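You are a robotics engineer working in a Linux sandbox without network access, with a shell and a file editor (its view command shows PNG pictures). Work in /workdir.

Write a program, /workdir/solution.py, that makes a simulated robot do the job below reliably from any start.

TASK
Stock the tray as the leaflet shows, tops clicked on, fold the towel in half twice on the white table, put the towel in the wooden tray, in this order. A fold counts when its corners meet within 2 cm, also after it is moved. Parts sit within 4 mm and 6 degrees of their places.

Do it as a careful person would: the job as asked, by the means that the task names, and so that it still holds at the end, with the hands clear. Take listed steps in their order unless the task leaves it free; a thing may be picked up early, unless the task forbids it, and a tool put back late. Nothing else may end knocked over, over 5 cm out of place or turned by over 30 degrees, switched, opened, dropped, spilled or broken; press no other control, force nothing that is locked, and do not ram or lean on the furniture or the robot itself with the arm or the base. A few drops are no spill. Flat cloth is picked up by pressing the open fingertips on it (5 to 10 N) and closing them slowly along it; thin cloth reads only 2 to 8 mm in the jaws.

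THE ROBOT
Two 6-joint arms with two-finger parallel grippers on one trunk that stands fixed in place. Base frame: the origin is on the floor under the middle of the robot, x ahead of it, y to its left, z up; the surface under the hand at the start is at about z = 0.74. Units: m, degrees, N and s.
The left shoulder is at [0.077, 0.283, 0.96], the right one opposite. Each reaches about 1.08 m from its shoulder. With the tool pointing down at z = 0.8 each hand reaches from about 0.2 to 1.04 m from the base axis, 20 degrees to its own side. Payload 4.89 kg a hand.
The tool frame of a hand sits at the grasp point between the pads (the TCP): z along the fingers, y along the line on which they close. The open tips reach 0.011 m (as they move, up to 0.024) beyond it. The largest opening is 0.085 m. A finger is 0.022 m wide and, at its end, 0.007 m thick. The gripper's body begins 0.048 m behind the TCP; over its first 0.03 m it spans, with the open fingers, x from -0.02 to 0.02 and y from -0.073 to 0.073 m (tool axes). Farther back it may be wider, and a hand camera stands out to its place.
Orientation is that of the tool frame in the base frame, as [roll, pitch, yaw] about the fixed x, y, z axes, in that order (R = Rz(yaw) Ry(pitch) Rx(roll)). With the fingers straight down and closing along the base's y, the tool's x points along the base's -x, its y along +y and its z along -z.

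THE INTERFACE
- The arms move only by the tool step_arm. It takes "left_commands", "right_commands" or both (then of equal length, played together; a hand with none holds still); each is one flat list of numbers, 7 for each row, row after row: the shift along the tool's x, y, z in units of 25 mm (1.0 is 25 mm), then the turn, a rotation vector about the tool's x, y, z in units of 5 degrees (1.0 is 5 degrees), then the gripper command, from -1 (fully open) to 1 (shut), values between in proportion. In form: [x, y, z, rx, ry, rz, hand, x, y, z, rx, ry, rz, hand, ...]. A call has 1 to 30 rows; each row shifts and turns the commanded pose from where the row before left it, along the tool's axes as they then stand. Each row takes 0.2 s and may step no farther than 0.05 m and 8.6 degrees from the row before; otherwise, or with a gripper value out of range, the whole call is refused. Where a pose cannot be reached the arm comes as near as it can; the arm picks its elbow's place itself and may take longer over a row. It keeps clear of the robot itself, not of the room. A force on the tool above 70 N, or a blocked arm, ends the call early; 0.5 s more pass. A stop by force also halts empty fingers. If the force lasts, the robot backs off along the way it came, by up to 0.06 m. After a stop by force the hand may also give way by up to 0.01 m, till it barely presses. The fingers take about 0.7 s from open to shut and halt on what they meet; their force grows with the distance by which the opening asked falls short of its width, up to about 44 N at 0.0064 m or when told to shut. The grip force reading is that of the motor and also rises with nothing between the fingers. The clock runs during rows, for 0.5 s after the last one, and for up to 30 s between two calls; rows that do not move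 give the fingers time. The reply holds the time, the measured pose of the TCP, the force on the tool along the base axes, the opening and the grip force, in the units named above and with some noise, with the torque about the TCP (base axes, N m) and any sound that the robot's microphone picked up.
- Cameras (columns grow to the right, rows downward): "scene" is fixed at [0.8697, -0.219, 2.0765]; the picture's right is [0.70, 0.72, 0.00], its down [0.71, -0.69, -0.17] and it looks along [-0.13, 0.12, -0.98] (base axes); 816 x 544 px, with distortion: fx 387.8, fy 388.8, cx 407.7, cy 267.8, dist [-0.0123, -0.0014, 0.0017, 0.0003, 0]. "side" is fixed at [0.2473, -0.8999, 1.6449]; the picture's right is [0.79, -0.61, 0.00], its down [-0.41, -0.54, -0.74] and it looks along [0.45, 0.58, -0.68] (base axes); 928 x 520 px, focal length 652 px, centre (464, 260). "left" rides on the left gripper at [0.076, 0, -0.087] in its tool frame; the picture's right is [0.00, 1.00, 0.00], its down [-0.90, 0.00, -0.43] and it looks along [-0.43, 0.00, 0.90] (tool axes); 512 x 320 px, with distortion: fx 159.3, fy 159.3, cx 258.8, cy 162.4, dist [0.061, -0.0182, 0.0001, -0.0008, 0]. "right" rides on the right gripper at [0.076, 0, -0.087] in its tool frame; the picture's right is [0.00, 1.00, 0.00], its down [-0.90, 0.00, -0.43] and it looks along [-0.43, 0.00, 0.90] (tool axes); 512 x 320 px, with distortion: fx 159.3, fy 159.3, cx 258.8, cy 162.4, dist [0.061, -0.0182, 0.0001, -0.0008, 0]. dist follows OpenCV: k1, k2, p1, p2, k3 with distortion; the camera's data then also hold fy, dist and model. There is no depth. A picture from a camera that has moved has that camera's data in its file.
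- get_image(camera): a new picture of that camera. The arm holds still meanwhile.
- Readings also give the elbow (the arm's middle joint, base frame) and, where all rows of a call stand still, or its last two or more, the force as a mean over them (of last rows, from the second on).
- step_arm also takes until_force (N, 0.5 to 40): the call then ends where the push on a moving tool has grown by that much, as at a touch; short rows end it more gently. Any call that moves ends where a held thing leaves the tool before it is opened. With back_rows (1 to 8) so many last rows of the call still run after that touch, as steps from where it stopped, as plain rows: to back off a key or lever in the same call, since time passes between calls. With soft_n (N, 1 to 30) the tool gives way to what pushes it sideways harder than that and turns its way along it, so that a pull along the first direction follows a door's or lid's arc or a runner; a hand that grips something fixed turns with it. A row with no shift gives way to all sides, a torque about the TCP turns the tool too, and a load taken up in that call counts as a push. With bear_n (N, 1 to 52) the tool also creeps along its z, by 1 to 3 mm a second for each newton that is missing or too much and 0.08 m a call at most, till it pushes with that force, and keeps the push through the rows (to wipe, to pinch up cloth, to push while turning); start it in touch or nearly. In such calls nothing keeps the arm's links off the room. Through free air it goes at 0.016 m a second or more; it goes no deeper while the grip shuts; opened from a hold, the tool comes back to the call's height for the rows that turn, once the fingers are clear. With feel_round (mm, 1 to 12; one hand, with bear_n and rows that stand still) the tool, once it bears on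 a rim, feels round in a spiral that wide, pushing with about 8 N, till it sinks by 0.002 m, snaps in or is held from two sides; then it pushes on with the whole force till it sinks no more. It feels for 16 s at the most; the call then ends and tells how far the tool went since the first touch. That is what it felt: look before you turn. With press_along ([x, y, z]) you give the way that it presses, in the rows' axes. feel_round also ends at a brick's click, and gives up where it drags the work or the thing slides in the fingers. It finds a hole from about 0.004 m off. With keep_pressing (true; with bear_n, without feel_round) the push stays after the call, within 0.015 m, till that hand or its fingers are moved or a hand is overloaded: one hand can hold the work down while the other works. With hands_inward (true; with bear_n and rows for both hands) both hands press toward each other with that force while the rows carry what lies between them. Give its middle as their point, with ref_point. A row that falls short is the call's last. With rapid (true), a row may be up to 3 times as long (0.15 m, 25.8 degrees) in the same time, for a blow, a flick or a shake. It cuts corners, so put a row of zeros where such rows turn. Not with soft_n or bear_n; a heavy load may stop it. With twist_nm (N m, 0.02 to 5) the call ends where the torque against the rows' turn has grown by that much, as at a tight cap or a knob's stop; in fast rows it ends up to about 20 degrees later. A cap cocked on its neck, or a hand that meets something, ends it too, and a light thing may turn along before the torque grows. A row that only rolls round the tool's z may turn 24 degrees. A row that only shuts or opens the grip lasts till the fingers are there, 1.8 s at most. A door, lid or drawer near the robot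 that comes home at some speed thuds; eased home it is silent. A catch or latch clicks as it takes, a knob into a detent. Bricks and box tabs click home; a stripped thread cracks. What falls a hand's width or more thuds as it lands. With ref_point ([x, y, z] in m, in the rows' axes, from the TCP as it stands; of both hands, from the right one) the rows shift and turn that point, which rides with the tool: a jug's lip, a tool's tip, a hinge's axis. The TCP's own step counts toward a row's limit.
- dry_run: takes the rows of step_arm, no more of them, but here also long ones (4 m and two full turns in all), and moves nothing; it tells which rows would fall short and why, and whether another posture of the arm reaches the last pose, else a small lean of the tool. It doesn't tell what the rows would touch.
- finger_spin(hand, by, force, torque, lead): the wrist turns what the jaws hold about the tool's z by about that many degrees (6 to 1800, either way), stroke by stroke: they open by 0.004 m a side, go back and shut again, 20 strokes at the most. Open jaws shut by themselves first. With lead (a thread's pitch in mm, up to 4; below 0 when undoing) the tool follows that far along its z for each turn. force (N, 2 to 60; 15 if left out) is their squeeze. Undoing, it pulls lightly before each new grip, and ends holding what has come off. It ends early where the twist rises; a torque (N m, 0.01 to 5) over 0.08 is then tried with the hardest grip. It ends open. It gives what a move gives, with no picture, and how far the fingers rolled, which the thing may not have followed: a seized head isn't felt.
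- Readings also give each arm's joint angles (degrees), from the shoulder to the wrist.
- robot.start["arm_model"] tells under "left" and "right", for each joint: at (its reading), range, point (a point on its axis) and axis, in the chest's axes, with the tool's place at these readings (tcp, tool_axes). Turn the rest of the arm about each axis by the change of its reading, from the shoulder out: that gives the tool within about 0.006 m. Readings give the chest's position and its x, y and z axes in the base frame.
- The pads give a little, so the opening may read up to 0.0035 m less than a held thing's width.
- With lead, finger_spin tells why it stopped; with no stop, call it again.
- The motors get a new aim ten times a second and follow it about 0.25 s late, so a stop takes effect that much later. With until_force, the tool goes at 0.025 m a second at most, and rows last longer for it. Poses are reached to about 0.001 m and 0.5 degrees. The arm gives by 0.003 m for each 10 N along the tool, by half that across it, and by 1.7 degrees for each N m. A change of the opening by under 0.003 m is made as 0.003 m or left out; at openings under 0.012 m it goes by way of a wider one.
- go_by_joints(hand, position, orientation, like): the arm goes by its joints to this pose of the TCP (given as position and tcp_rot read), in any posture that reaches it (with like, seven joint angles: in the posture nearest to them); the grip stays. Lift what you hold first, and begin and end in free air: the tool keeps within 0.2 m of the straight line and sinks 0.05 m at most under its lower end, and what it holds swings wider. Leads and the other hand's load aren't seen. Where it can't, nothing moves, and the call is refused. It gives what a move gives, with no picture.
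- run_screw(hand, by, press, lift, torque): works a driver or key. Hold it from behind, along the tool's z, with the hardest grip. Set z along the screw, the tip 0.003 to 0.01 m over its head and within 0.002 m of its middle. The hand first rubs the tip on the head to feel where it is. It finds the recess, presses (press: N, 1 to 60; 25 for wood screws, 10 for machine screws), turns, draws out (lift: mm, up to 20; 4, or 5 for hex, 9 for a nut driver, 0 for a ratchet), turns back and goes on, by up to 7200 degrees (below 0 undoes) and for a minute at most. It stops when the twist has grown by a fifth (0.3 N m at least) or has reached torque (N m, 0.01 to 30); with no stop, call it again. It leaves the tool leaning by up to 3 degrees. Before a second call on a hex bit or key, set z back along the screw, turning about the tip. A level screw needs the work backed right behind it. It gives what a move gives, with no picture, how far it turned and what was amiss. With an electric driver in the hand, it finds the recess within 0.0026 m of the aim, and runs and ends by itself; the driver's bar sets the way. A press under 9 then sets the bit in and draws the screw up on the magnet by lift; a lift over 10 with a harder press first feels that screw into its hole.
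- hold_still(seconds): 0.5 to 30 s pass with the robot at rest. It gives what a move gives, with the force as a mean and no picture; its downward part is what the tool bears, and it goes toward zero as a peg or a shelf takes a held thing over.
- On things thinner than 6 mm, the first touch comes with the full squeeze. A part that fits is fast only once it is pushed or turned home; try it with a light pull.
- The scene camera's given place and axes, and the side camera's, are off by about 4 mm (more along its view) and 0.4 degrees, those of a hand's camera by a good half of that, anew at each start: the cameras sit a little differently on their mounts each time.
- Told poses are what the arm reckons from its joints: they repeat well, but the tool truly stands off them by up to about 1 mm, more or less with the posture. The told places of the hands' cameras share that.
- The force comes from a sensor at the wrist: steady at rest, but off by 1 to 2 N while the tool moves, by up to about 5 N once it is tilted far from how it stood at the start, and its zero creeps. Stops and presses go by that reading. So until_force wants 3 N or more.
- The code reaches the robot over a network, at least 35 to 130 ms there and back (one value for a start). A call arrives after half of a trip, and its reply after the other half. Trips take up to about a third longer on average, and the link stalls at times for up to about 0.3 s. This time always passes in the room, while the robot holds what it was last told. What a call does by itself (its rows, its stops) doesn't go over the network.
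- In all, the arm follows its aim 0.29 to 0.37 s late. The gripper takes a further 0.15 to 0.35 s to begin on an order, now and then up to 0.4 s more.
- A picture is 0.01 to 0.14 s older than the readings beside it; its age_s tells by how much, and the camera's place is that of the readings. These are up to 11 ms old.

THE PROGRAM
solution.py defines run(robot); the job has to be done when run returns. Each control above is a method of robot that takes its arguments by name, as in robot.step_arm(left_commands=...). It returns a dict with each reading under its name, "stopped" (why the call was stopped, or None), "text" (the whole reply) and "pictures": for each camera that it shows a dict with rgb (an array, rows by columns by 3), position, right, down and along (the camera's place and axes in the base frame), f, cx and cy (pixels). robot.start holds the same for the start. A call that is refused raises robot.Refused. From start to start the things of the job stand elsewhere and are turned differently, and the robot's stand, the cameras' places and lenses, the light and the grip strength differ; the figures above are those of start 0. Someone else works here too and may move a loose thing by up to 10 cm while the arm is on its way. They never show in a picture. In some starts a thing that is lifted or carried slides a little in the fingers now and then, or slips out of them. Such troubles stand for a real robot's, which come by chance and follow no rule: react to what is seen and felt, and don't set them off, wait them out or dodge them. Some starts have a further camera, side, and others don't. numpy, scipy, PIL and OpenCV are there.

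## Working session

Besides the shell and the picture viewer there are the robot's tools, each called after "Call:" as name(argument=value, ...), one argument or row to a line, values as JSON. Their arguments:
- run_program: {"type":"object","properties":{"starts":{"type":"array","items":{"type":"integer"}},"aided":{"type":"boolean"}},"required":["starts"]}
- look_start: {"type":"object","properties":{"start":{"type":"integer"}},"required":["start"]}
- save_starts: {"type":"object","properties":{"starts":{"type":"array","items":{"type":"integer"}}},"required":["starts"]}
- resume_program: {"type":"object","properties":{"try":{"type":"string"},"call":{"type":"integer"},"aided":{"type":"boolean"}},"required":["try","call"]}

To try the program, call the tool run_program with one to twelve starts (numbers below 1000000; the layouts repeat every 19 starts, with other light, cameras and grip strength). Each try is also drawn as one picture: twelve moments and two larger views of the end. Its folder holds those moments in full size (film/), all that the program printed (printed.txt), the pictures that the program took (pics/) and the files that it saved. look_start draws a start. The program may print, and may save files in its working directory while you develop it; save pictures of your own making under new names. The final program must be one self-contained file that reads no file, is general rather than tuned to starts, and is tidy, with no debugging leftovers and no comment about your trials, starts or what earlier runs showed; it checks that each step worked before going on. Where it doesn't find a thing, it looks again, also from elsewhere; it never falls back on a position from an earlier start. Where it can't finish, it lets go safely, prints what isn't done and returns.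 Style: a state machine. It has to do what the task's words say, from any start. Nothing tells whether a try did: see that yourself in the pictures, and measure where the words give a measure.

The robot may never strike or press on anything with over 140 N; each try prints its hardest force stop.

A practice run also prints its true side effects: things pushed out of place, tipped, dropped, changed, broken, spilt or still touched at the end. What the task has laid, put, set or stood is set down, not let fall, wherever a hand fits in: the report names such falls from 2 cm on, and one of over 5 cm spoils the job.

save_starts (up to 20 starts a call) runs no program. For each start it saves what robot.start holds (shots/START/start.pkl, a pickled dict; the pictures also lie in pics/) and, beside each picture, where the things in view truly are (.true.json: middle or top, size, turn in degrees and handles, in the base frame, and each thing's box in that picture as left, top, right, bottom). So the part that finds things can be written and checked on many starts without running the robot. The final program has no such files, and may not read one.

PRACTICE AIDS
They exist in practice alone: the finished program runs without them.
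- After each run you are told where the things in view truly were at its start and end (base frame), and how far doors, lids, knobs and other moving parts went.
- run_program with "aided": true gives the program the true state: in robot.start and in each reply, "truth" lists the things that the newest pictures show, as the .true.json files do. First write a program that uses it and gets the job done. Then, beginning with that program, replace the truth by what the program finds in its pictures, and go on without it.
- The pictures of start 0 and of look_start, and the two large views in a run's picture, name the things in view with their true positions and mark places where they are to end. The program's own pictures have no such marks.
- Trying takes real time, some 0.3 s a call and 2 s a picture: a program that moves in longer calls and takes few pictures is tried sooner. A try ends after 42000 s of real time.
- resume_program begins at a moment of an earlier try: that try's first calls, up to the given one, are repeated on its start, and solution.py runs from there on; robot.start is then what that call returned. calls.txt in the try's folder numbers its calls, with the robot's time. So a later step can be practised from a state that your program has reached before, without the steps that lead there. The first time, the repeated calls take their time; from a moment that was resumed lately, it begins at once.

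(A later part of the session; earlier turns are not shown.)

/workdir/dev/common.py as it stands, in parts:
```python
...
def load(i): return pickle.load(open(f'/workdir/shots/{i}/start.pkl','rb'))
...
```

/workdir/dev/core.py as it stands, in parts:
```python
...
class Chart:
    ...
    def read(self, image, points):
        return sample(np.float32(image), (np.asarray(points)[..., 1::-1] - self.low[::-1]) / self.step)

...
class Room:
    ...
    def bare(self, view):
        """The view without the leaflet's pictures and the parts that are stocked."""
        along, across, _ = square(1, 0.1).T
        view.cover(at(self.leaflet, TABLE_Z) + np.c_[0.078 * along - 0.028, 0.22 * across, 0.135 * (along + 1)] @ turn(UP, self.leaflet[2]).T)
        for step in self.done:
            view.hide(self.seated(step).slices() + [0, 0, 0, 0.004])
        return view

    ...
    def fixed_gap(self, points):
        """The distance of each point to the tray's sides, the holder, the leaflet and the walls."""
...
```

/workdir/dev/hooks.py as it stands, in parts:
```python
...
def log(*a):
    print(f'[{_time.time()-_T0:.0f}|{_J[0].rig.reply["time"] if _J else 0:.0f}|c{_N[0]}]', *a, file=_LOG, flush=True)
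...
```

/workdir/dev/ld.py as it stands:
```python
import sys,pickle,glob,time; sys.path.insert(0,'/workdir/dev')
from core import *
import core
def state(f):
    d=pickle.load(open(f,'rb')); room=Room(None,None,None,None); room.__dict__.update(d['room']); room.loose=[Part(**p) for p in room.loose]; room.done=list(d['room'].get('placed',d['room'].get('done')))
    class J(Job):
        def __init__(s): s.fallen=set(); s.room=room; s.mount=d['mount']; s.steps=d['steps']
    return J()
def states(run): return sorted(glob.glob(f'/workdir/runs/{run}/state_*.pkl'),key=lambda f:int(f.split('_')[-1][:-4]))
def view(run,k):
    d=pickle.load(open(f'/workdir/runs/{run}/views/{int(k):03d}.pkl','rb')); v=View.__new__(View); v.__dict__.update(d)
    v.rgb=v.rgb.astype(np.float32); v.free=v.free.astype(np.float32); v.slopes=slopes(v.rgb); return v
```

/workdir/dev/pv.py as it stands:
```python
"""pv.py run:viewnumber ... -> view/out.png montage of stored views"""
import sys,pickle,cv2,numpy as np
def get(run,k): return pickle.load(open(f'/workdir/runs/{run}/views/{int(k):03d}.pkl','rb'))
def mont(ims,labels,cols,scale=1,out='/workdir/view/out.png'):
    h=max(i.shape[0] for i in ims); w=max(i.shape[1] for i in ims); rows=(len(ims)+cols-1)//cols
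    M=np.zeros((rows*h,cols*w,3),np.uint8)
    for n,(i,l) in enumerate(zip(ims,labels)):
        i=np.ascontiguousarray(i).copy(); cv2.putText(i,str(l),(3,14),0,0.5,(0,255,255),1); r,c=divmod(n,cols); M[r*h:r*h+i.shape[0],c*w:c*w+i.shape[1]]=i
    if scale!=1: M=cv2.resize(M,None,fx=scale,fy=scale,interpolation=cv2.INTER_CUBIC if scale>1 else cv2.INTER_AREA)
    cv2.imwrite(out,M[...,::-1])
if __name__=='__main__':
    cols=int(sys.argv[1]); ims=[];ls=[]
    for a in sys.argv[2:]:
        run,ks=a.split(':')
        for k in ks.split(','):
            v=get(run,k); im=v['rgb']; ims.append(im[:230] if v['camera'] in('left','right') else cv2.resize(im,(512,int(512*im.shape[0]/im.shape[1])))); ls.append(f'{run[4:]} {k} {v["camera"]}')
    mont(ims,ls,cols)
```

```bash
cd /workdir && sed -n '240,$p' runs/027_start52/log.txt | grep -v " view \|step_arm" | cut -c1-230 | head -70; python - <<'E'
import pickle,glob
last=None
for f in sorted(glob.glob('/workdir/runs/027_start52/views/*.pkl')):
    d=pickle.load(open(f,'rb'))
    P=[(t['centre'],t['tilt']) for t in d['truth'] if t['name']=='pourer' and t['centre'][2]<.85]; T=[t['centre'] for t in d['truth'] if t['name']=='wooden tray' and 'centre' in t]; V=[(t['centre'],t['tilt']) for t in d['truth'] if t['name']=='vinegar cruet']
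    if int(f[-7:-4])>35 and int(f[-7:-4])<70 : print(f[-7:-4],d['camera'],P,T,V)
E
```

```text
[697|350|c187]   examine left pourer False [637.5, 41.0, 752.1] dir 20 score 0.33 err [-85.1, 368.8, -111.7] tilt 0
[707|355|c191]   examine left pourer False [696.7, -57.1, 752.1] dir -19 score 0.26 err [-25.8, 253.4, -111.7] tilt 0
[707|355|c191]   inventory [('pepper', [833.4, 411.4], 0.84), ('top', [912.5, 310.8], 0.47), ('top', [758.3, 403.1], 0.47), ('salt', [746.1, 232.8], 0.38)] tray [ 0.6451 -0.4183  0.417 ] table [ 0.8344 -0.1195] {'left': [0.9, -2.0
[707|355|c191] STATE uncover [('pourer', 1)]
[805|378|c199]   pinch left True [728, -4] 7.8
[1006|400|c205]   TRUE [[373,151,1],[471,131,2],[520,202,23],[379,124,19]]
[1006|400|c205] STATE survey [('pourer', 1)]
[1087|435|c228]   examine left pourer False [887.7, 158.8, 752.1] dir -141 score 0.40 err [120.5, 461.5, -111.7] tilt 0
[1096|440|c232]   examine left pourer False [1026.2, 167.1, 752.1] dir 174 score 0.35 err [160.4, 528.8, -0.7] tilt 94
[1107|445|c236]   examine left pourer False [844.9, 482.6, 752.1] dir -170 score 0.29 err [72.4, 796.9, -111.7] tilt 0
[1107|445|c236]   inventory [('pepper', [832.8, 411.6], 0.84), ('top', [912.2, 311.2], 0.49), ('top', [758.1, 403.3], 0.45), ('salt', [745.8, 232.8], 0.39)] tray [ 0.6451 -0.4183  0.417 ] table [ 0.8344 -0.1195] {'left': [0.9, -2.
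[1107|445|c236] STATE choose [('pourer', 1)]
[1107|445|c236] STATE uncover [('pourer', 1)]
[1213|462|c244]   pinch left True [924, 124] 8.5
[1357|474|c249]   TRUE [[205,116,7],[281,94,7],[275,-13,7],[133,27,32]]
[1357|474|c249] STATE survey [('pourer', 1)]
[1421|503|c270]   examine right pourer False [510.6, -546.6, 758.1] dir -8 score 0.46 err [-210.7, -231.4, -105.7] tilt 0
[1446|516|c276]   examine right pourer False [768.4, -272.3, 752.1] dir 173 score 0.44 err [-4.3, 49.9, -111.7] tilt 0
[1454|520|c280]   examine right pourer False [709.2, -272.0, 752.1] dir -171 score 0.42 err [-63.4, 42.7, -111.7] tilt 0
[1472|528|c285]   examine left pourer False [705.2, 18.7, 752.1] dir 25 score 0.40 err [-18.2, 348.6, -111.7] tilt 0
[1472|528|c285]   inventory [('pepper', [833.2, 411.4], 0.84), ('top', [912.7, 310.8], 0.49), ('top', [758.5, 403.1], 0.46), ('salt', [745.8, 232.7], 0.39)] tray [ 0.6451 -0.4183  0.417 ] table [ 0.8344 -0.1195] {'left': [0.9, -2.
[1472|528|c285] STATE choose [('pourer', 1)]
[1472|528|c285] STATE uncover [('pourer', 1)]
[1579|547|c293]   pinch left True [684, -20] 8.9
[1887|571|c299]   TRUE [[384,197,1],[450,139,1],[537,169,4],[422,56,8]]
[1887|571|c299] STATE survey [('pourer', 1)]
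[1961|606|c322]   examine left pourer False [910.3, 43.3, 752.1] dir 38 score 0.45 err [90.8, 418.1, -0.7] tilt 94
[1970|610|c326]   examine left pourer False [852.4, 110.1, 752.1] dir 76 score 0.44 err [111.4, 454.4, -111.7] tilt 0
[1989|622|c331]   examine left pourer False [925.3, 134.5, 752.1] dir 147 score 0.43 err [156.6, 467.7, -111.7] tilt 0
[2000|628|c335]   examine right pourer False [704.9, -272.0, 752.1] dir -179 score 0.41 err [-68.1, 46.5, -111.7] tilt 0
[2000|628|c335]   inventory [('pepper', [833.2, 411.6], 0.84), ('top', [912.6, 311.2], 0.48), ('top', [758.1, 403.3], 0.44), ('salt', [745.8, 233.3], 0.41)] tray [ 0.6451 -0.4183  0.417 ] table [ 0.8344 -0.1195] {'left': [0.9, -2.
[2000|628|c335] STATE choose [('pourer', 1)]
[2000|628|c335] STATE uncover [('pourer', 1)]
[2102|649|c344]   pinch left True [964, 72] 7.8
[2215|660|c349]   TRUE [[113,73,1],[261,23,9],[328,36,5],[143,-45,10]]
[2215|660|c349] STATE survey [('pourer', 1)]
[2290|697|c372]   examine right pourer False [764.0, -273.8, 752.1] dir 164 score 0.41 err [-8.0, 52.1, -111.7] tilt 0
[2297|702|c376]   examine right pourer False [710.9, -272.5, 752.1] dir -173 score 0.41 err [-61.8, 43.4, -111.7] tilt 0
[2318|714|c381]   examine left pourer False [651.4, 16.6, 752.1] dir -86 score 0.35 err [-93.7, 309.7, -111.7] tilt 0
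[2318|714|c381]   inventory [('pepper', [833.1, 411.4], 0.83), ('top', [758.3, 403.1], 0.48), ('top', [912.7, 310.8], 0.48), ('salt', [746.0, 232.8], 0.39)] tray [ 0.6451 -0.4183  0.417 ] table [ 0.8344 -0.1195] {'left': [0.9, -2.
[2318|714|c381] STATE choose [('pourer', 1)]
[2318|714|c381] STATE recover [('pourer', 1)]
[2321|715|c382] STATE survey [('pourer', 1)]
[2387|752|c405]   examine right pourer False [767.5, -271.4, 752.1] dir 180 score 0.46 err [-5.4, 47.6, -111.7] tilt 0
[2394|756|c409]   examine right pourer False [698.2, -272.7, 752.1] dir -178 score 0.41 err [-74.7, 45.1, -111.7] tilt 0
[2419|771|c416]   examine left pourer False [650.6, 17.7, 752.1] dir -86 score 0.35 err [-94.5, 310.9, -111.7] tilt 0
[2419|771|c416]   inventory [('pepper', [833.2, 411.6], 0.83), ('top', [912.4, 310.8], 0.47), ('top', [758.1, 403.3], 0.45), ('salt', [745.8, 233.0], 0.4)] tray [ 0.6451 -0.4183  0.417 ] table [ 0.8344 -0.1195] {'left': [0.9, -2.0
[2419|771|c416] STATE choose [('pourer', 1)]
[2419|771|c416] STATE recover [('pourer', 1)]
[2421|773|c417] STATE survey [('pourer', 1)]
[2487|810|c441]   examine right pourer False [709.0, -272.2, 752.1] dir -171 score 0.41 err [-63.5, 42.6, -111.7] tilt 0
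[2509|824|c447]   examine left pourer False [656.7, 8.6, 752.1] dir 175 score 0.36 err [-116.1, 329.7, -111.7] tilt 0
[2509|824|c447]   inventory [('pepper', [833.0, 411.6], 0.83), ('top', [912.7, 311.0], 0.46), ('top', [758.3, 403.5], 0.46), ('salt', [745.6, 232.7], 0.38)] tray [ 0.6451 -0.4183  0.417 ] table [ 0.8344 -0.1195] {'left': [0.9, -2.
[2509|824|c447] STATE choose [('pourer', 1)]
[2509|824|c447] STATE recover [('pourer', 1)]
[2512|826|c448] STATE survey [('pourer', 1)]
[2578|862|c472]   examine right pourer False [708.7, -271.8, 752.1] dir -171 score 0.41 err [-63.9, 42.9, -111.7] tilt 0
[2604|878|c479]   examine left pourer False [656.4, 8.2, 752.1] dir 174 score 0.36 err [-116.4, 329.8, -111.7] tilt 0
[2604|878|c479]   inventory [('pepper', [833.2, 411.6], 0.84), ('top', [912.5, 310.8], 0.46), ('top', [758.3, 403.3], 0.45), ('salt', [745.8, 232.6], 0.4)] tray [ 0.6451 -0.4183  0.417 ] table [ 0.8344 -0.1195] {'left': [0.9, -2.0
[2604|878|c479] STATE choose [('pourer', 1)]
[2604|878|c479] STATE recover [('pourer', 1)]
[2605|879|c480] STATE survey [('pourer', 1)]
[2670|915|c503]   examine right pourer False [708.6, -272.5, 752.1] dir -172 score 0.43 err [-64.1, 42.8, -111.7] tilt 0
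[2681|920|c507]   examine right pourer False [764.0, -273.9, 752.1] dir 166 score 0.39 err [-8.1, 51.5, -111.7] tilt 0
[2707|934|c513]   examine left pourer False [650.8, 17.4, 752.1] dir -87 score 0.35 err [-94.9, 310.5, -111.7] tilt 0
[2707|934|c513]   inventory [('pepper', [832.7, 411.4], 0.84), ('top', [912.3, 311.0], 0.49), ('top', [757.8, 403.3], 0.46), ('salt', [745.6, 232.8], 0.4)] tray [ 0.6451 -0.4183  0.417 ] table [ 0.8344 -0.1195] {'left': [0.9, -2.0
[2707|934|c513] STATE choose [('pourer', 1)]
[2707|934|c513] STATE recover [('pourer', 1)]
[2710|936|c514] STATE survey [('pourer', 1)]
[2793|973|c538]   examine right pourer False [764.5, -272.6, 752.1] dir 172 score 0.45 err [-8.1, 50.1, -111.7] tilt 0
036 scene [([0.603, -0.183, 0.75], 94)] [[0.669, -0.415, 0.753]] [([0.771, -0.383, 0.797], 0)]
037 left [([0.84, -0.359, 0.751], 94)] [[0.645, -0.418, 0.753]] [([0.739, -0.386, 0.8], 11)]
038 right [([0.84, -0.359, 0.751], 94)] [[0.645, -0.418, 0.753]] [([0.739, -0.386, 0.8], 11)]
039 left [([0.84, -0.359, 0.751], 94)] [[0.645, -0.418, 0.753]] [([0.739, -0.386, 0.8], 11)]
040 right [([0.84, -0.359, 0.751], 94)] [[0.645, -0.418, 0.753]] [([0.739, -0.386, 0.8], 11)]
041 left [([0.84, -0.359, 0.751], 94)] [[0.645, -0.418, 0.753]] [([0.739, -0.386, 0.8], 11)]
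042 right [([0.84, -0.359, 0.751], 94)] [[0.645, -0.418, 0.753]] [([0.739, -0.386, 0.8], 11)]
043 left [([0.84, -0.359, 0.751], 94)] [] [([0.739, -0.386, 0.8], 11)]
044 left [([0.84, -0.359, 0.751], 94)] [] [([0.739, -0.386, 0.8], 11)]
045 left [([0.84, -0.359, 0.751], 94)] [] [([0.739, -0.386, 0.8], 11)]
046 left [([0.84, -0.359, 0.751], 94)] [[0.645, -0.418, 0.753]] [([0.739, -0.386, 0.8], 11)]
047 right [([0.84, -0.359, 0.751], 94)] [[0.645, -0.418, 0.753]] [([0.739, -0.386, 0.8], 11)]
048 right [([0.84, -0.359, 0.751], 94)] [[0.645, -0.418, 0.753]] [([0.739, -0.386, 0.8], 11)]
049 right [([0.84, -0.359, 0.751], 94)] [[0.645, -0.418, 0.753]] [([0.739, -0.386, 0.8], 11)]
050 right [([0.84, -0.359, 0.751], 94)] [[0.645, -0.418, 0.753]] [([0.739, -0.386, 0.8], 11)]
051 left [([0.84, -0.359, 0.751], 94)] [[0.645, -0.418, 0.753]] [([0.739, -0.386, 0.8], 11)]
052 left [([0.84, -0.359, 0.751], 94)] [[0.645, -0.418, 0.753]] [([0.739, -0.386, 0.8], 11)]
053 left [([0.84, -0.359, 0.751], 94)] [[0.645, -0.418, 0.753]] [([0.739, -0.386, 0.8], 11)]
054 left [([0.84, -0.359, 0.751], 94)] [[0.645, -0.418, 0.753]] [([0.739, -0.386, 0.8], 11)]
055 left [([0.84, -0.359, 0.751], 94)] [[0.645, -0.418, 0.753]] [([0.739, -0.386, 0.8], 11)]
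056 right [([0.84, -0.359, 0.751], 94)] [[0.645, -0.418, 0.753]] [([0.739, -0.386, 0.8], 11)]
057 scene [([0.84, -0.359, 0.751], 94)] [[0.645, -0.418, 0.753]] [([0.739, -0.386, 0.8], 11)]
058 scene [([0.84, -0.359, 0.751], 94)] [] [([0.739, -0.386, 0.8], 11)]
059 left [([0.84, -0.359, 0.751], 94)] [[0.645, -0.418, 0.753]] [([0.739, -0.386, 0.8], 11)]
060 right [([0.84, -0.359, 0.751], 94)] [[0.645, -0.418, 0.753]] [([0.739, -0.386, 0.8], 11)]
061 left [([0.84, -0.359, 0.751], 94)] [[0.645, -0.418, 0.753]] [([0.739, -0.386, 0.8], 11)]
062 right [([0.84, -0.359, 0.751], 94)] [[0.645, -0.418, 0.753]] [([0.739, -0.386, 0.8], 11)]
063 left [([0.84, -0.359, 0.751], 94)] [[0.645, -0.418, 0.753]] [([0.739, -0.386, 0.8], 11)]
064 right [([0.84, -0.359, 0.751], 94)] [[0.645, -0.418, 0.753]] [([0.739, -0.386, 0.8], 11)]
065 left [([0.84, -0.359, 0.751], 94)] [] [([0.739, -0.386, 0.8], 11)]
066 left [([0.84, -0.359, 0.751], 94)] [] [([0.739, -0.386, 0.8], 11)]
067 left [([0.84, -0.359, 0.751], 94)] [] [([0.739, -0.386, 0.8], 11)]
068 left [([0.84, -0.359, 0.751], 94)] [[0.645, -0.418, 0.753]] [([0.739, -0.386, 0.8], 11)]
069 left [([0.84, -0.359, 0.751], 94)] [] [([0.739, -0.386, 0.8], 11)]
```

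```bash
cd /workdir && cat dev/src/c_parts.py dev/src/d_room.py
```

```text
# ---------------------------------------------------------------- the parts

DARK, PLAIN, SHINY = range(3)


class Shape:
    """A turned part, in mm. profile: rows of height, radius and the look from there on.
    marks: circles on it, as x, y, height, radius and 1 if they are darker inside, -1 if lighter, else 0.
    shade: the height below which its outline is unclear while it stands."""

    def __init__(self, profile, marks=(), shade=0):
        self.z, self.r = np.array(profile, float).T[:2] / 1000
        self.looks, self.height, self.shade = [row[2] for row in profile], self.z[-1], shade / 1000
        rims = [(0, 0, z, r, look == DARK, False) for z, r, look in profile]
        rows = []
        for x, y, z, r, sign, mark in rims + [(*m, True) for m in marks]:
            out = circle(int(4 + r) * (1 + mark))
            rows.append(np.c_[(out * r + [x, y, z]) / 1000, np.cross(UP, out), out * sign, np.full(len(out), mark)])
        self.circles = np.vstack(rows)

    def flanks(self, eye):
        """The silhouette lines seen from eye, and the streaks of light between them on metal."""
        rows = []
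        for z0, z1, r0, r1, look in zip(self.z, self.z[1:], self.r, self.r[1:], self.looks):
            if z1 - z0 < 0.003:
                continue
            count, slope = int((z1 - z0) / 0.004) + 1, (r1 - r0) / (z1 - z0)
            z = z0 + (z1 - z0) * (np.arange(count) + 0.5) / count
            r = r0 + slope * (z - z0)
            cosine = (r - slope * (z - eye[2])) / (np.hypot(*eye[:2]) + 1e-9)
            for share in (-1, -0.45, -0.15, 0.15, 0.45, 1) if look == SHINY else (-1, 1):
                a = np.arctan2(eye[1], eye[0]) + share * np.arccos(np.clip(cosine, -1, 1))
                out = np.c_[np.cos(a), np.sin(a), 0 * a]
                row = np.c_[out[:, :2] * r[:, None], z, out * slope + UP, out * (look == DARK), np.full(count, abs(share) < 1)]
                rows.append(row[np.abs(cosine) < 1])
        return rows

    def outline(self, foot, axes, view):
        """The silhouette and the marks that the part shows to this view."""
        eye = (view.position - foot) @ axes
        rows = np.vstack([self.circles] + self.flanks(eye))
        rows = rows[rows[:, 2] >= self.shade * (axes[2, 2] > 0.9)]
        steps = np.arange(-0.081, 0.082, 0.002)
        way = rows[:, None, :3] + unit(eye - rows[:, :3])[:, None] * steps[:, None]
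        inside = np.hypot(way[..., 0], way[..., 1]) < np.interp(way[..., 2], self.z, self.r, 0, 0) - 0.0003
        rows = rows[~(inside & ((steps > 0) | (rows[:, 9:] == 0))).any(axis=1)]
        return foot + rows[:, :3] @ axes.T, rows[:, 3:6] @ axes.T, rows[:, 6:9] @ axes.T


@dataclass
class Kind:
    shape: Shape
    count: int
    telling: float      # the height on it of what shows best from above
    tips: float         # the height of the fingertips when it is taken standing
    width: float        # what the jaws then read
    sure: float         # the agreement from which on it counts as seen


CRUET = Shape([(0, 20, DARK), (31, 20, PLAIN), (54, 20, DARK), (63, 19.7, DARK), (73, 18, DARK), (85, 10.5, DARK), (102, 10.5, DARK)],
              [(0, 0, 102, 7.2, 1)], shade=54)
SALT = Shape([(0, 20, PLAIN), (51, 20, PLAIN), (51.1, 16.8, PLAIN), (60, 16.8, PLAIN)], [(0, 0, 60, 13.6, 1), (0, 0, 60, 17, -1)])
PEPPER = Shape([(0, 20, DARK), (25, 20, DARK), (51, 20, DARK), (51.1, 16.8, DARK), (60, 16.8, DARK)], shade=25)
TOP = Shape([(0, 21, PLAIN), (12, 21, PLAIN), (17, 15.5, PLAIN)], [(x, y, 17, 1.5, 1) for x, y, _ in 8.2 * circle(6)] + [(0, 0, 0, 17.4, 0)])
POURER = Shape([(0, 6.8, DARK), (12, 7, DARK), (12.1, 11.5, SHINY), (21, 11, PLAIN), (21.1, 4, SHINY), (52, 2.2, PLAIN)],
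               [(0, 0, 12, 7, 1)])
KINDS = {"oil": Kind(CRUET, 1, 0.068, 0.044, 0.04, 0.4), "vinegar": Kind(CRUET, 1, 0.068, 0.044, 0.04, 0.4),
         "pepper": Kind(PEPPER, 1, 0.048, 0.03, 0.04, 0.35), "top": Kind(TOP, 2, 0.015, 0.003, 0.042, 0.35),
         "salt": Kind(SALT, 1, 0.06, 0.03, 0.04, 0.26), "pourer": Kind(POURER, 2, 0.006, 0.002, 0.022, 0.42)}
TINTS = {"oil": "oil", "vinegar": "vinegar", "pepper": "black", "pourer": "black"}


@dataclass(eq=False)
class Part:
    name: str
    foot: np.ndarray
    axes: np.ndarray
    score: float = 0.0

    @property
    def kind(self):
        return KINDS[self.name]

    @property
    def upright(self):
        return self.axes[2, 2] > 0.9

    @property
    def lying(self):
        return abs(self.axes[2, 2]) < 0.5

    def point(self, along):
        return self.foot + along * self.axes[:, 2]

    def middle(self):
        return self.point(0.016 if self.name == "pourer" else self.kind.shape.height / 2)

    def moved(self, pose, to):
        """The part as it is once the hand that holds it has gone from one pose to another."""
        R = to[1] @ pose[1].T
        return Part(self.name, to[0] + R @ (self.foot - pose[0]), R @ self.axes)

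    def slices(self):
        shape = self.kind.shape
        z = np.union1d(shape.z, np.arange(0, shape.height, 0.012))
        return np.c_[self.foot + z[:, None] * self.axes[:, 2], np.interp(z, shape.z, shape.r)]

    def posts(self):
        """Upright cylinders (x, y, radius, top) that hold the part."""
        x, y, z, r = self.slices().T
        return np.c_[x, y, r, z + r * np.hypot(*self.axes[:2, 2])]

    def spheres(self):
        """Small spheres on the part's skin."""
        rim = circle(6) @ self.axes.T
        return np.vstack([np.c_[s[:3] + max(s[3] - 0.004, 0) * rim, np.full(6, 0.004)] for s in self.slices()])


def resting(name, ground, fallen=False, step=10):
    """The poses (foot, axes) in which such a part may rest over a point of the ground; fallen: also on its side or head."""
    def lying(lean, height, along, step):
        turns = [turn(UP, yaw) @ turn(LEFT, lean) for yaw in range(0, 360, step)]
        return [(ground + height * UP - along * axes[:, 2], axes) for axes in turns]

    if name == "pourer":
        return lying(94, 0.0117, 0.006, step)
    if name == "top":
        return [(ground, turn(UP, yaw)) for yaw in range(0, 60, 10)] + [(ground + TOP.height * UP, turn(LEFT, 180))] * fallen
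    return [(ground, np.eye(3))] + lying(90, 0.02, KINDS[name].shape.height / 2, 4) * fallen


def best_pose(views, name, poses, shifts):
    """The part in the best of these poses, each tried at all shifts."""
    shape = KINDS[name].shape
    scores = np.array([np.mean([view.agreement(shape.outline(*pose, view), shifts) for view in views], 0) for pose in poses])
    i, k = np.unravel_index(scores.argmax(), scores.shape)
    return Part(name, poses[i][0] + shifts[k], poses[i][1], scores[i, k])


def fit_part(views, name, poses, reach):
    """The part that fits the views best within reach of these poses, slid and turned on the level."""
    if name in TINTS and name != "pourer" and len(poses) > 1:
        plain, views = views, [view.tinted(TINTS[name]) for view in views]
        part = best_pose(views, name, poses, square(reach, 0.002))
        if part.upright:
            return fit_part(plain, name, [(part.foot, part.axes)], 0.006)
        poses, reach = [(part.foot, part.axes)] * 2, 0.002
    part = best_pose(views, name, poses, square(reach, 0.0012))
    for reach, spread in ((0.0016, 7), (0.0006, 2.5)):
        pivot = part.point(0.007) if name == "pourer" else part.middle()
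        turns = [turn(UP, a) for a in (np.linspace(-spread, spread, 5) if len(poses) > 1 else [0])]
        part = best_pose(views, name, [(pivot + T @ (part.foot - pivot), T @ part.axes) for T in turns], square(reach, reach / 3))
    return part


def likeness(name, chart, view, lying=False):
    """For each cell, how much it looks as if such a part were there, and whether the view sees it."""
    colours, seen = chart.draw(view, TABLE_Z + (0.012 if name == "pourer" else 0.02 if lying else KINDS[name].telling))
    if name == "salt" and lying:
        score = 2 * chart.around(ramp(np.linalg.norm(slopes(colours * 200), axis=-1), 2, 8), 0.033)
        score *= ramp(chart.around(ramp(np.ptp(colours, axis=2), 0.2, 0.1) * ramp(colours.min(axis=2), 0.3, 0.5), 0.036), 0.75, 0.95)
    elif name in ("salt", "top"):
        gy, gx = np.moveaxis(slopes(colours * 200), -1, 0)
        x, y = np.moveaxis(chart.kernel(0.024), -1, 0)
        band, a = (np.hypot(x, y) > 0.011) & (np.hypot(x, y) < (0.02 if name == "salt" else 0.023)), 2 * np.arctan2(y, x)
        score = sum(cv2.filter2D(np.float32(d / (gx ** 2 + gy ** 2 + 4)), -1, np.float32(k * band / band.sum()))
                    for d, k in ((gx ** 2 - gy ** 2, np.cos(a)), (2 * gx * gy, np.sin(a))))
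        score *= chart.around(ramp(colours.min(axis=2), 0.3, 0.5), 0.016)
    else:
        tint = tints(colours)[TINTS[name]]
        radius = 0.0055 if name == "pourer" else 0.015
        score = chart.around(tint, radius) - chart.around(tint, radius + 0.016, radius + 0.007)
    return score, ramp(chart.around(seen, 0.025), 0.8, 1)


def blend(chart, views, measure):
    """The mean of measure(view) -> (values, seen) over the views, the steep ones counting most."""
    total, weights = 0, 0.1
    for view in views:
        values, seen = measure(view)
        slant = np.linalg.norm(chart.xy - view.position[:2], axis=-1) / (view.position[2] - TABLE_Z)
        weight = seen * np.exp(-(slant / 0.9) ** 2)
        total, weights = total + weight * values, weights + weight
    return total / weights


def candidates(name, chart, views, allowed, ground, fallen):
    """The likeliest places of such a part, each fitted to the two views that see it most steeply."""
    found = []
    for lying in {False, fallen and name not in ("pourer", "top")}:
        likely = blend(chart, views, lambda view: likeness(name, chart, view, lying))
        for level, xy in chart.peaks(np.where(allowed, likely, -1), KINDS[name].count + 3, 0.03):
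            seeing = sorted((v for v in views if v.sees(at(xy, 0.77) + 0.02 * circle(6)).all()), key=lambda v: apart(v.position, xy))
            if seeing and level > 0.15:
                reach = 0.004 if name == "pourer" else 0.034 if lying else 0.012
                part = fit_part(seeing[:2], name, resting(name, ground(xy), lying or fallen and name == "top", 20), reach)
                found.append((part.score + 0.6 * min(level, 0.3 if fallen else 1) - 0.15 * lying, part))
    best = []
    for _, part in sorted(found, key=lambda f: -f[0]):
        if chart.read(allowed, part.middle()) > 0 and all(apart(part.middle(), other.middle()) > 0.015 for other in best):
            best.append(part)
    return best


def towel_mask(chart, views, z):
    """Where the checked cloth lies."""
    def checks(view):
        colours, seen = chart.draw(view, z)
        red = np.uint8(redness(colours) > 0.062)
        return cv2.morphologyEx(red, cv2.MORPH_CLOSE, chart.disc(0.025)), ramp(chart.around(seen, 0.015), 0.8, 1)

    mask = cv2.morphologyEx(np.uint8(blend(chart, views, checks) > 0.45), cv2.MORPH_OPEN, chart.disc(0.008))
    count, labels, stats, _ = cv2.connectedComponentsWithStats(mask)
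    return labels == 1 + stats[1:, cv2.CC_STAT_AREA].argmax() if count > 1 else mask > 0


# ---------------------------------------------------------------- keeping clear of things

PARKED = {"left": (np.array([0.36, 0.42, 1.15]), tool(10)), "right": (np.array([0.36, -0.5, 1.15]), tool(-20))}
SEAT = {"pourer": 0.09, "top": 0.051}       # the height of its foot over that of its bearer
STRAY, SPOUT, PLUG = 0.1, 0.0065, 0.014


@dataclass
class Grasp:
    pose: tuple
    width: float        # what the jaws read once they hold the part
    opening: float      # their opening on the way there


def box_gap(points, place, size, top):
    d = np.abs((points - at(place, TABLE_Z)) @ turn(UP, place[2])) - [*size / 2, top - TABLE_Z]
    return np.linalg.norm(np.maximum(d, 0), axis=-1) + np.minimum(d.max(axis=-1), 0)


def post_gap(points, posts):
    """The distance of each point to the nearest upright cylinder (rows of x, y, radius, top)."""
    side = np.hypot(points[:, :1] - posts[:, 0], points[:, 1:2] - posts[:, 1]) - posts[:, 2]
    over = points[:, 2:3] - posts[:, 3]
    gap = np.hypot(np.maximum(side, 0), np.maximum(over, 0)) + np.minimum(np.maximum(side, over), 0)
    return gap.min(axis=1, initial=1.0)


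def halfway(start, goal):
    """The orientation halfway between two poses, by the short way round and by the long one."""
    half = sweep([start, goal], 2)[0][1]
    return half, turn(UP, 180) @ half


class Room:
    """What is known to stand where, and the poses and ways that keep clear of it."""

    def __init__(self, table, tray, holder, leaflet):
        self.table, self.tray, self.holder, self.leaflet = table, tray, holder, leaflet
        self.loose, self.done, self.towel = [], [], np.zeros((0, 4))

    def well(self, k, z=TRAY_FLOOR):
        return at(self.tray, z) + turn(UP, self.tray[2]) @ WELLS[k]

    def hollow(self):
        return at(self.tray, TRAY_FLOOR) + turn(UP, self.tray[2]) @ HOLLOW_MIDDLE

    def seated(self, step):
        """The part of a step as it stands in its place."""
        name, well = step
        return Part(name, self.well(well) + SEAT.get(name, 0) * UP, np.eye(3))

    def bare(self, view):
        """The view without the leaflet's pictures and the parts that are stocked."""
        along, across, _ = square(1, 0.1).T
        view.cover(at(self.leaflet, TABLE_Z) + np.c_[0.078 * along - 0.028, 0.22 * across, 0.135 * (along + 1)] @ turn(UP, self.leaflet[2]).T)
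        for step in self.done:
            view.hide(self.seated(step).slices() + [0, 0, 0, 0.004])
        return view

    def posts(self, target=None, towel=True, wary=0.0):
        """The posts of all parts but the target, and of the towel. wary: how far loose parts may have strayed."""
        loose = [part.posts() + [0, 0, wary, 0] for part in self.loose if part is not target]
        return np.vstack(loose + [self.seated(step).posts() for step in self.done] + [self.towel[:len(self.towel) * towel]])

    def in_hollow(self, points):
        """How far each point lies inside the walls of the tray's compartment."""
        local = (points - self.hollow()) @ turn(UP, self.tray[2])
        return (HOLLOW / 2 - np.abs(local[..., :2])).min(axis=-1)

    def floor(self, points):
        return np.where(self.in_hollow(points) > 0, TRAY_FLOOR, TABLE_Z)

    def ground(self, xy):
        return at(xy, self.floor(at(xy, 0)))

    def fixed_gap(self, points):
        """The distance of each point to the tray's sides, the holder, the leaflet and the walls."""
        back, across, up = ((points - at(self.leaflet, TABLE_Z)) @ turn(UP, self.leaflet[2])).T
        sides, inside = np.c_[0.485 * up - 0.875 * (back + 0.1), np.abs(across) - 0.215, up - 0.27], self.in_hollow(points)
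        tray = np.where(inside > 0, np.hypot(inside, np.maximum(points[:, 2] - TRAY_TOP, 0)), box_gap(points, self.tray, TRAY, TRAY_TOP))
        return np.min([tray, box_gap(points, self.holder, HOLDER, TABLE_Z + 0.02),
                       np.linalg.norm(np.maximum(sides, 0), axis=1) + np.minimum(sides.max(axis=1), 0),
                       self.table[0] + 0.35 - points[:, 0], self.table[1] + 0.68 - points[:, 1]], axis=0)

    def free_gap(self, points):
        """The distance of each point to all that stands or lies on the table, and to the table's edges."""
        return np.min([self.fixed_gap(points), post_gap(points, self.posts()), (TABLE / 2 - np.abs(points[:, :2] - self.table)).min(axis=1)], axis=0)

    def gap(self, spheres, **options):
        """The least distance of these spheres to anything."""
        gaps = np.minimum(self.fixed_gap(spheres[:, :3]), post_gap(spheres[:, :3], self.posts(**options))) - spheres[:, 3]
        return min(gaps.min(), 10 * (spheres[:, 2] - spheres[:, 3] - self.floor(spheres[:, :3])).min())

    def clearance(self, hand, poses, spheres, bend=16, **options):
        """The least gap of the arm and these spheres of its hand over the poses; below 0 if one is out of reach."""
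        postures = [posture(hand, pose, bend) for pose in poses]
        if None in postures or np.abs(np.diff([roll for roll, _ in postures])).max(initial=0) > 90:
            return -1.0
        swept = np.vstack([np.vstack([arm_spheres(hand, pose), carried(spheres, pose)]) for pose in poses])
        return min(self.gap(swept, **options), between(swept, whole_arm(OTHER[hand], PARKED[OTHER[hand]])) - 0.05)

    def way(self, hand, start, goal, spheres):
        """Poses that lead from start to goal over whatever is in the way."""
        tried = []
        for rise, half in product(np.arange(0, 0.36, 0.02), halfway(start, goal)):
            a, b = (within(hand, (at(p, max(p[2], min(start[0][2], goal[0][2]) + rise)), R)) for p, R in (start, goal))
            way = [a, within(hand, ((a[0] + b[0]) / 2, half)), b]
            gap = self.clearance(hand, sweep(way, int(2 * length(way)) + 2), spheres, 6, wary=STRAY)
            if gap > 0.012:
                return way + [goal]
            tried.append((gap, way + [goal]))
        gap, way = max(tried, key=lambda t: t[0])
        if gap < -0.02:
            raise Trouble(f"no clear way for the {hand} hand")
        return way

    def toll(self, hand, chart):
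        """How unwelcome each cell is to a load: for what it would be lifted over, near the table's edges, and where the arm is ill at ease."""
        points, posts = chart.points(TABLE_Z + 0.01).reshape(-1, 3), self.posts()
        side = np.hypot(points[:, :1] - posts[:, 0], points[:, 1:2] - posts[:, 1]) - posts[:, 2]
        lift = (ramp(side - np.maximum(posts[:, 3] - 0.8, 0), 0.055, 0.04) * (posts[:, 3] - TABLE_Z)).max(axis=1, initial=0)
        lift += 0.026 * ramp(self.fixed_gap(points), 0.055, 0.04) + 0.25 * ramp(self.fixed_gap(points + 0.15 * UP), 0.1, 0.07)
        inside = (TABLE / 2 - np.abs(points[:, :2] - self.table)).min(axis=1)
        reach = np.linalg.norm(points[:, :2] - [0.06, 0.42 * SIDE[hand]], axis=1)
        awkward = 40 * ramp(reach, 0.88, 0.92) + 30 * ramp(points[:, 1] - self.table[1], 0.47, 0.56)
        return (1 + 200 * lift) * (1 + 2 * ramp(inside, 0.17, 0.06)) + 150 * ramp(inside, 0.052, 0.025) + awkward

    def skimming(self, hand, pose, spheres, margin):
        """The least height at which a pose keeps this margin, with the load a little above the ground; inf if there is none."""
        p, R = pose
        least = self.floor(p) + 0.01 - (spheres[:, :3] @ R[2] - spheres[:, 3]).min()
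        margin = min(margin, abs(self.clearance(hand, [(at(p, least + 0.12), R)], spheres, 6)) / 2)
        return next((z for z in least + np.arange(0, 0.25, 0.005) if self.clearance(hand, [(at(p, z), R)], spheres, 6) > margin), np.inf)

    def low_way(self, hand, start, goal, spheres):
        """The way for a load: low over the table, and round things rather than over them."""
        chart = Chart(self.table - TABLE / 2, self.table + TABLE / 2, 0.01)
        places = chart.route(self.toll(hand, chart), start[0], goal[0])
        for half in halfway(start, goal):
            turns = Slerp([0, 0.5, 1], Rotation.from_matrix([start[1], half, goal[1]]))(np.linspace(0, 1, len(places))).as_matrix()
            level = [(at(xy, 0), R) for xy, R in zip(places, turns)]
            level = level[:1] + sweep(level, int(3 * length(level)) + 2)
            z = np.array([self.skimming(hand, pose, spheres, min(0.002 + 0.25 * apart(pose[0], start[0]), 0.012)) for pose in level])
            z[[0, -1]] = np.maximum(z[[0, -1]], [start[0][2], goal[0][2]])
            if np.isfinite(z).all():
                steps = np.abs(np.arange(len(z)) - np.arange(len(z))[:, None])
                way = [raised(pose, height) for pose, height in zip(level, (z - 0.02 * np.maximum(steps - 1, 0)).max(axis=1))]
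                if self.clearance(hand, way, spheres, 6) > 0:
                    return way + [goal]
        return self.way(hand, start, goal, spheres)

    def lookout(self, hand, point, like, opening, distance=0.125):
        """A pose near the orientation like whose camera sees the point from as straight above as may be."""
        out, spheres, options = azimuth(hand, point), hand_spheres(opening), []
        for R in [like] + [turn(heading(out - 90), lean) @ tool(out + yaw) for lean in (0, 15, 30, 45) for yaw in range(-150, 151, 30)]:
            for slant in (0, 12, 24, 36, 48):
                sight = turn(heading(out - 90), slant) @ -UP
                across, down, along = CAMERA_AXES @ R.T @ sight
                if abs(across) < 0.7 * along and -0.65 * along < down < -0.1 * along:
                    options += [(2 * slant + 0.2 * angle_between(R, like) + 400 * more, (point - (distance + more) * sight - R @ CAMERA, R))
                                for more in (0, 0.02, 0.04, 0.06, 0.08, 0.1, 0.14)]
        for _, pose in sorted(options, key=lambda o: o[0]):
            if self.clearance(hand, [pose], spheres, 22, wary=STRAY) > 0.014:
                return pose
        raise Trouble(f"no place for the {hand} hand to look from")

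    def grasp(self, hand, part, options):
        """Of the options (cost, pose, width), the grasp with the best mix of cost and room; None if none is safe."""
        for play in (0.018, 0.01, 0.007):
            scored = []
            for cost, pose, width in options:
                spheres = hand_spheres(width + play)
                gap = self.clearance(hand, [pose, raised(pose, 0.1)], spheres, target=part, towel=False)
                body = carried(spheres[18:], pose)
                if gap > 0.002 and (post_gap(body[:, :3], part.posts()) - body[:, 3]).min() > 0.003:
                    cloth = (post_gap(carried(spheres, pose)[:, :3], self.towel) - spheres[:, 3]).min()
                    scored.append((cost + 4000 * max(0.015 - gap, 0) + 1500 * max(0.01 - cloth, 0), Grasp(pose, width, width + play)))
            if scored:
                return min(scored, key=lambda s: s[0])[1]
        return None

    def plain_grasp(self, hand, part, like, pitches=(0, 12, -12, 25, -25, 38, 50)):
        """A grasp across the part, with as little lean as may be."""
        kind, floor = part.kind, self.floor(part.middle())
        yaws = bearing(part.axes[:, 2]) + np.array([0, 180]) if part.lying else np.arange(0, 360, 15)
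        if part.name == "pourer":
            holds = [(cost, part.point(along), kind.tips, width)
                     for cost, along, width in ((0, 0.0165, kind.width), (20, 0.009, kind.width), (30, -0.003, PLUG), (40, 0.035, SPOUT))]
        else:
            holds = [(0, part.point(0.035), 0.008, kind.width) if part.lying else (0, part.foot, kind.tips, kind.width)]
        options = [(cost + abs(pitch), pinching(point, floor + tips, yaw, pitch, width), width)
                   for cost, point, tips, width in holds for yaw in yaws for pitch in pitches]
        return self.grasp(hand, part, [(cost + 0.1 * angle_between(pose[1], like), pose, width) for cost, pose, width in options])

    def final_grasp(self, part):
        """The grasp with which the right hand can fit the part; None if there is none."""
        if not part.lying:
            return self.plain_grasp("right", part, tool(70), [0]) if part.upright else None
        along, tips, width = (0.035, 0.0015, SPOUT) if part.name == "pourer" else (0.038, 0.007, part.kind.width)
        pose = pinching(part.point(along), self.floor(part.middle()) + tips, bearing(part.axes[:, 2]), -45, width)
        return self.grasp("right", part, [(0, pose, width)])


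def pinching(point, tips, yaw, pitch, width):
    """The pose whose fingertips end at height tips, their lower corner at the point if they lean."""
    R = tool(yaw, pitch)
    corner = 0.008 * np.clip(pitch / 30, -1, 1)
    drop = abs((0.011 * np.sign(pitch) - corner) * np.sin(np.radians(pitch)))
    return at(point, tips + drop) - R @ [corner, 0, tip_reach(width)], R
```

```bash
cd /workdir && cat > dev/t_fit.py <<'E'
import re,glob,sys,collections
H=collections.defaultdict(list)
for f in sorted(glob.glob('runs/0[12]*_start*/log.txt')):
    if f[5:8]<'016': continue
    L=open(f).read()
    for m in re.finditer(r"STATE fit \[\('(\w+)'.*?\n(.*?)(?=STATE)",L,re.S):
        b=m.group(2); lo=[float(x) for x in re.findall(r'lower (\S+)',b)]
        if not lo: continue
        w0=re.findall(r' w(\S+)',L[:m.start()])[-1]; ws=re.findall(r' w(\S+)',b)
        H[m.group(1)].append(lo[0])
        if len(lo)>1 or lo[0]>{'pourer':3,'top':3}.get(m.group(1),2.5):
            P=re.findall(r"until_force': 4} R (\[.*?\])",b)
            print(f[5:-8],m.group(1),lo,'w',w0,ws[1],P,re.findall(r"bear_n': (\d+)",b),'snap' in b or 'click' in b,'TROUBLE' in b)
import numpy as np
for k,v in H.items(): print(k,len(v),np.percentile(v,[0,5,25,50,75,90]))
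E
python dev/t_fit.py
python - <<'E'
import sys; sys.path.insert(0,'/workdir/dev')
from ld import *
import pv
run='027_start52'; job=state([f for f in states(run) if int(f.split('_')[-1][:-4])>=205][0]); room=job.room
print(room.leaflet, room.fixed_gap(np.array([[.84,-.359,.75]])))
ims=[]
for k in (38,40,42,46):
    v=room.bare(view(run,k)); im=(v.rgb*(0.5+0.5*v.free[...,None])).astype(np.uint8).copy()
    px=v.pixels(np.array([[.84,-.359,.75]]))[0] if hasattr(v,'pixels') else None
    print(k,v.position,px)
    ims.append(im)
pv.mont(ims,['38','40','42','46'],2)
E
```

```text
017_start11 pourer [10.0] w 7.2 7.2 [] ['20'] True False
017_start11 pepper [17.3] w 41.6 41.6 [] ['8'] False False
017_start15 pourer [3.1] w 7.2 7.2 ['[803.3, -331.7, 885.0]'] ['20', '35'] True False
017_start15 pepper [33.9] w 41.5 42.0 [] ['8'] False True
017_start17 salt [4.3] w 41.6 41.6 ['[671.1, -348.0, 802.6]'] [] False False
017_start7 top [4.9] w 41.5 41.5 ['[871.3, -398.4, 827.8]'] ['20'] True False
017_start8 pourer [9.5] w 7.7 7.7 [] ['20', '35'] True False
023_start20 oil [17.6] w 41.6 41.6 [] ['8'] False False
023_start25 pourer [9.8] w 7.7 7.1 [] ['20'] True False
023_start27 pourer [8.6] w 7.2 7.2 [] ['20', '35'] True False
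023_start27 top [8.1] w 41.5 41.5 [] ['8', '20'] True False
023_start31 pourer [3.1] w 7.7 7.7 ['[703.9, -315.1, 884.0]'] ['20'] True False
023_start31 pepper [2.7] w 41.6 41.6 ['[721.7, -513.6, 801.7]'] [] False False
023_start32 pourer [3.7] w 7.2 7.2 ['[752.8, -331.7, 885.4]'] ['20', '35'] True False
023_start32 salt [9.3] w 41.6 41.6 [] [] False False
023_start36 vinegar [10.4] w 41.6 41.6 [] [] False False
026_start38 salt [14.3] w 41.6 41.6 [] ['8'] False True
026_start39 pourer [9.1] w 7.2 7.2 [] ['20', '35'] True False
026_start44 vinegar [4.6] w 41.7 41.7 ['[820.9, -282.6, 817.4]'] [] False False
026_start46 pourer [8.8] w 7.2 7.2 [] ['20'] True False
026_start48 oil [3.2] w 41.5 41.5 ['[771.3, -267.2, 816.2]'] [] False False
026_start49 pepper [18.2] w 41.6 41.6 [] ['8'] False False
027_start39 pourer [9.7] w 7.2 7.2 [] ['20', '35'] True False
027_start46 oil [5.5] w 41.5 41.5 ['[671.3, -216.6, 818.5]'] [] False False
027_start52 vinegar [10.9] w 42.2 41.4 [] [] False False
027_start52 pourer [6.0, 20.2, 11.3] w 7.8 6.7 ['[754.0, -382.0, 887.8]'] ['20', '35'] False True
027_start53 vinegar [4.8] w 41.6 41.6 ['[819.9, -329.5, 818.9]'] [] False False
027_start53 pourer [8.9] w 7.1 7.1 [] ['20'] True False
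027_start53 salt [3.5] w 41.6 41.6 ['[820.3, -396.8, 803.1]'] [] False False
027_start56 salt [16.9] w 42.0 42.0 [] ['8'] False False
027_start56 top [3.4] w 41.5 41.5 ['[821.9, -512.0, 825.4]'] ['20'] False False
oil 48 [-0.3  -0.1   0.    0.    0.2   0.52]
vinegar 48 [-0.4   -0.265 -0.1    0.     0.2    0.54 ]
pourer 96 [0.6 0.9 1.5 1.9 2.5 3.4]
salt 46 [-0.3   -0.175  0.     0.1    0.275  2.85 ]
pepper 46 [-0.3 -0.2  0.   0.1  0.2  2.5]
top 89 [-3.   1.1  2.3  2.4  2.5  2.7]
[ 0.98241219 -0.37351294 -6.        ] [0.04260543]
38 [ 0.59191955 -0.61815634  1.04436113] None
40 [ 0.61201541 -0.41666246  1.04482033] None
42 [ 0.74234359 -0.19859072  1.0453361 ] None
46 [ 0.5888464  -0.19936935  1.04602024] None
```

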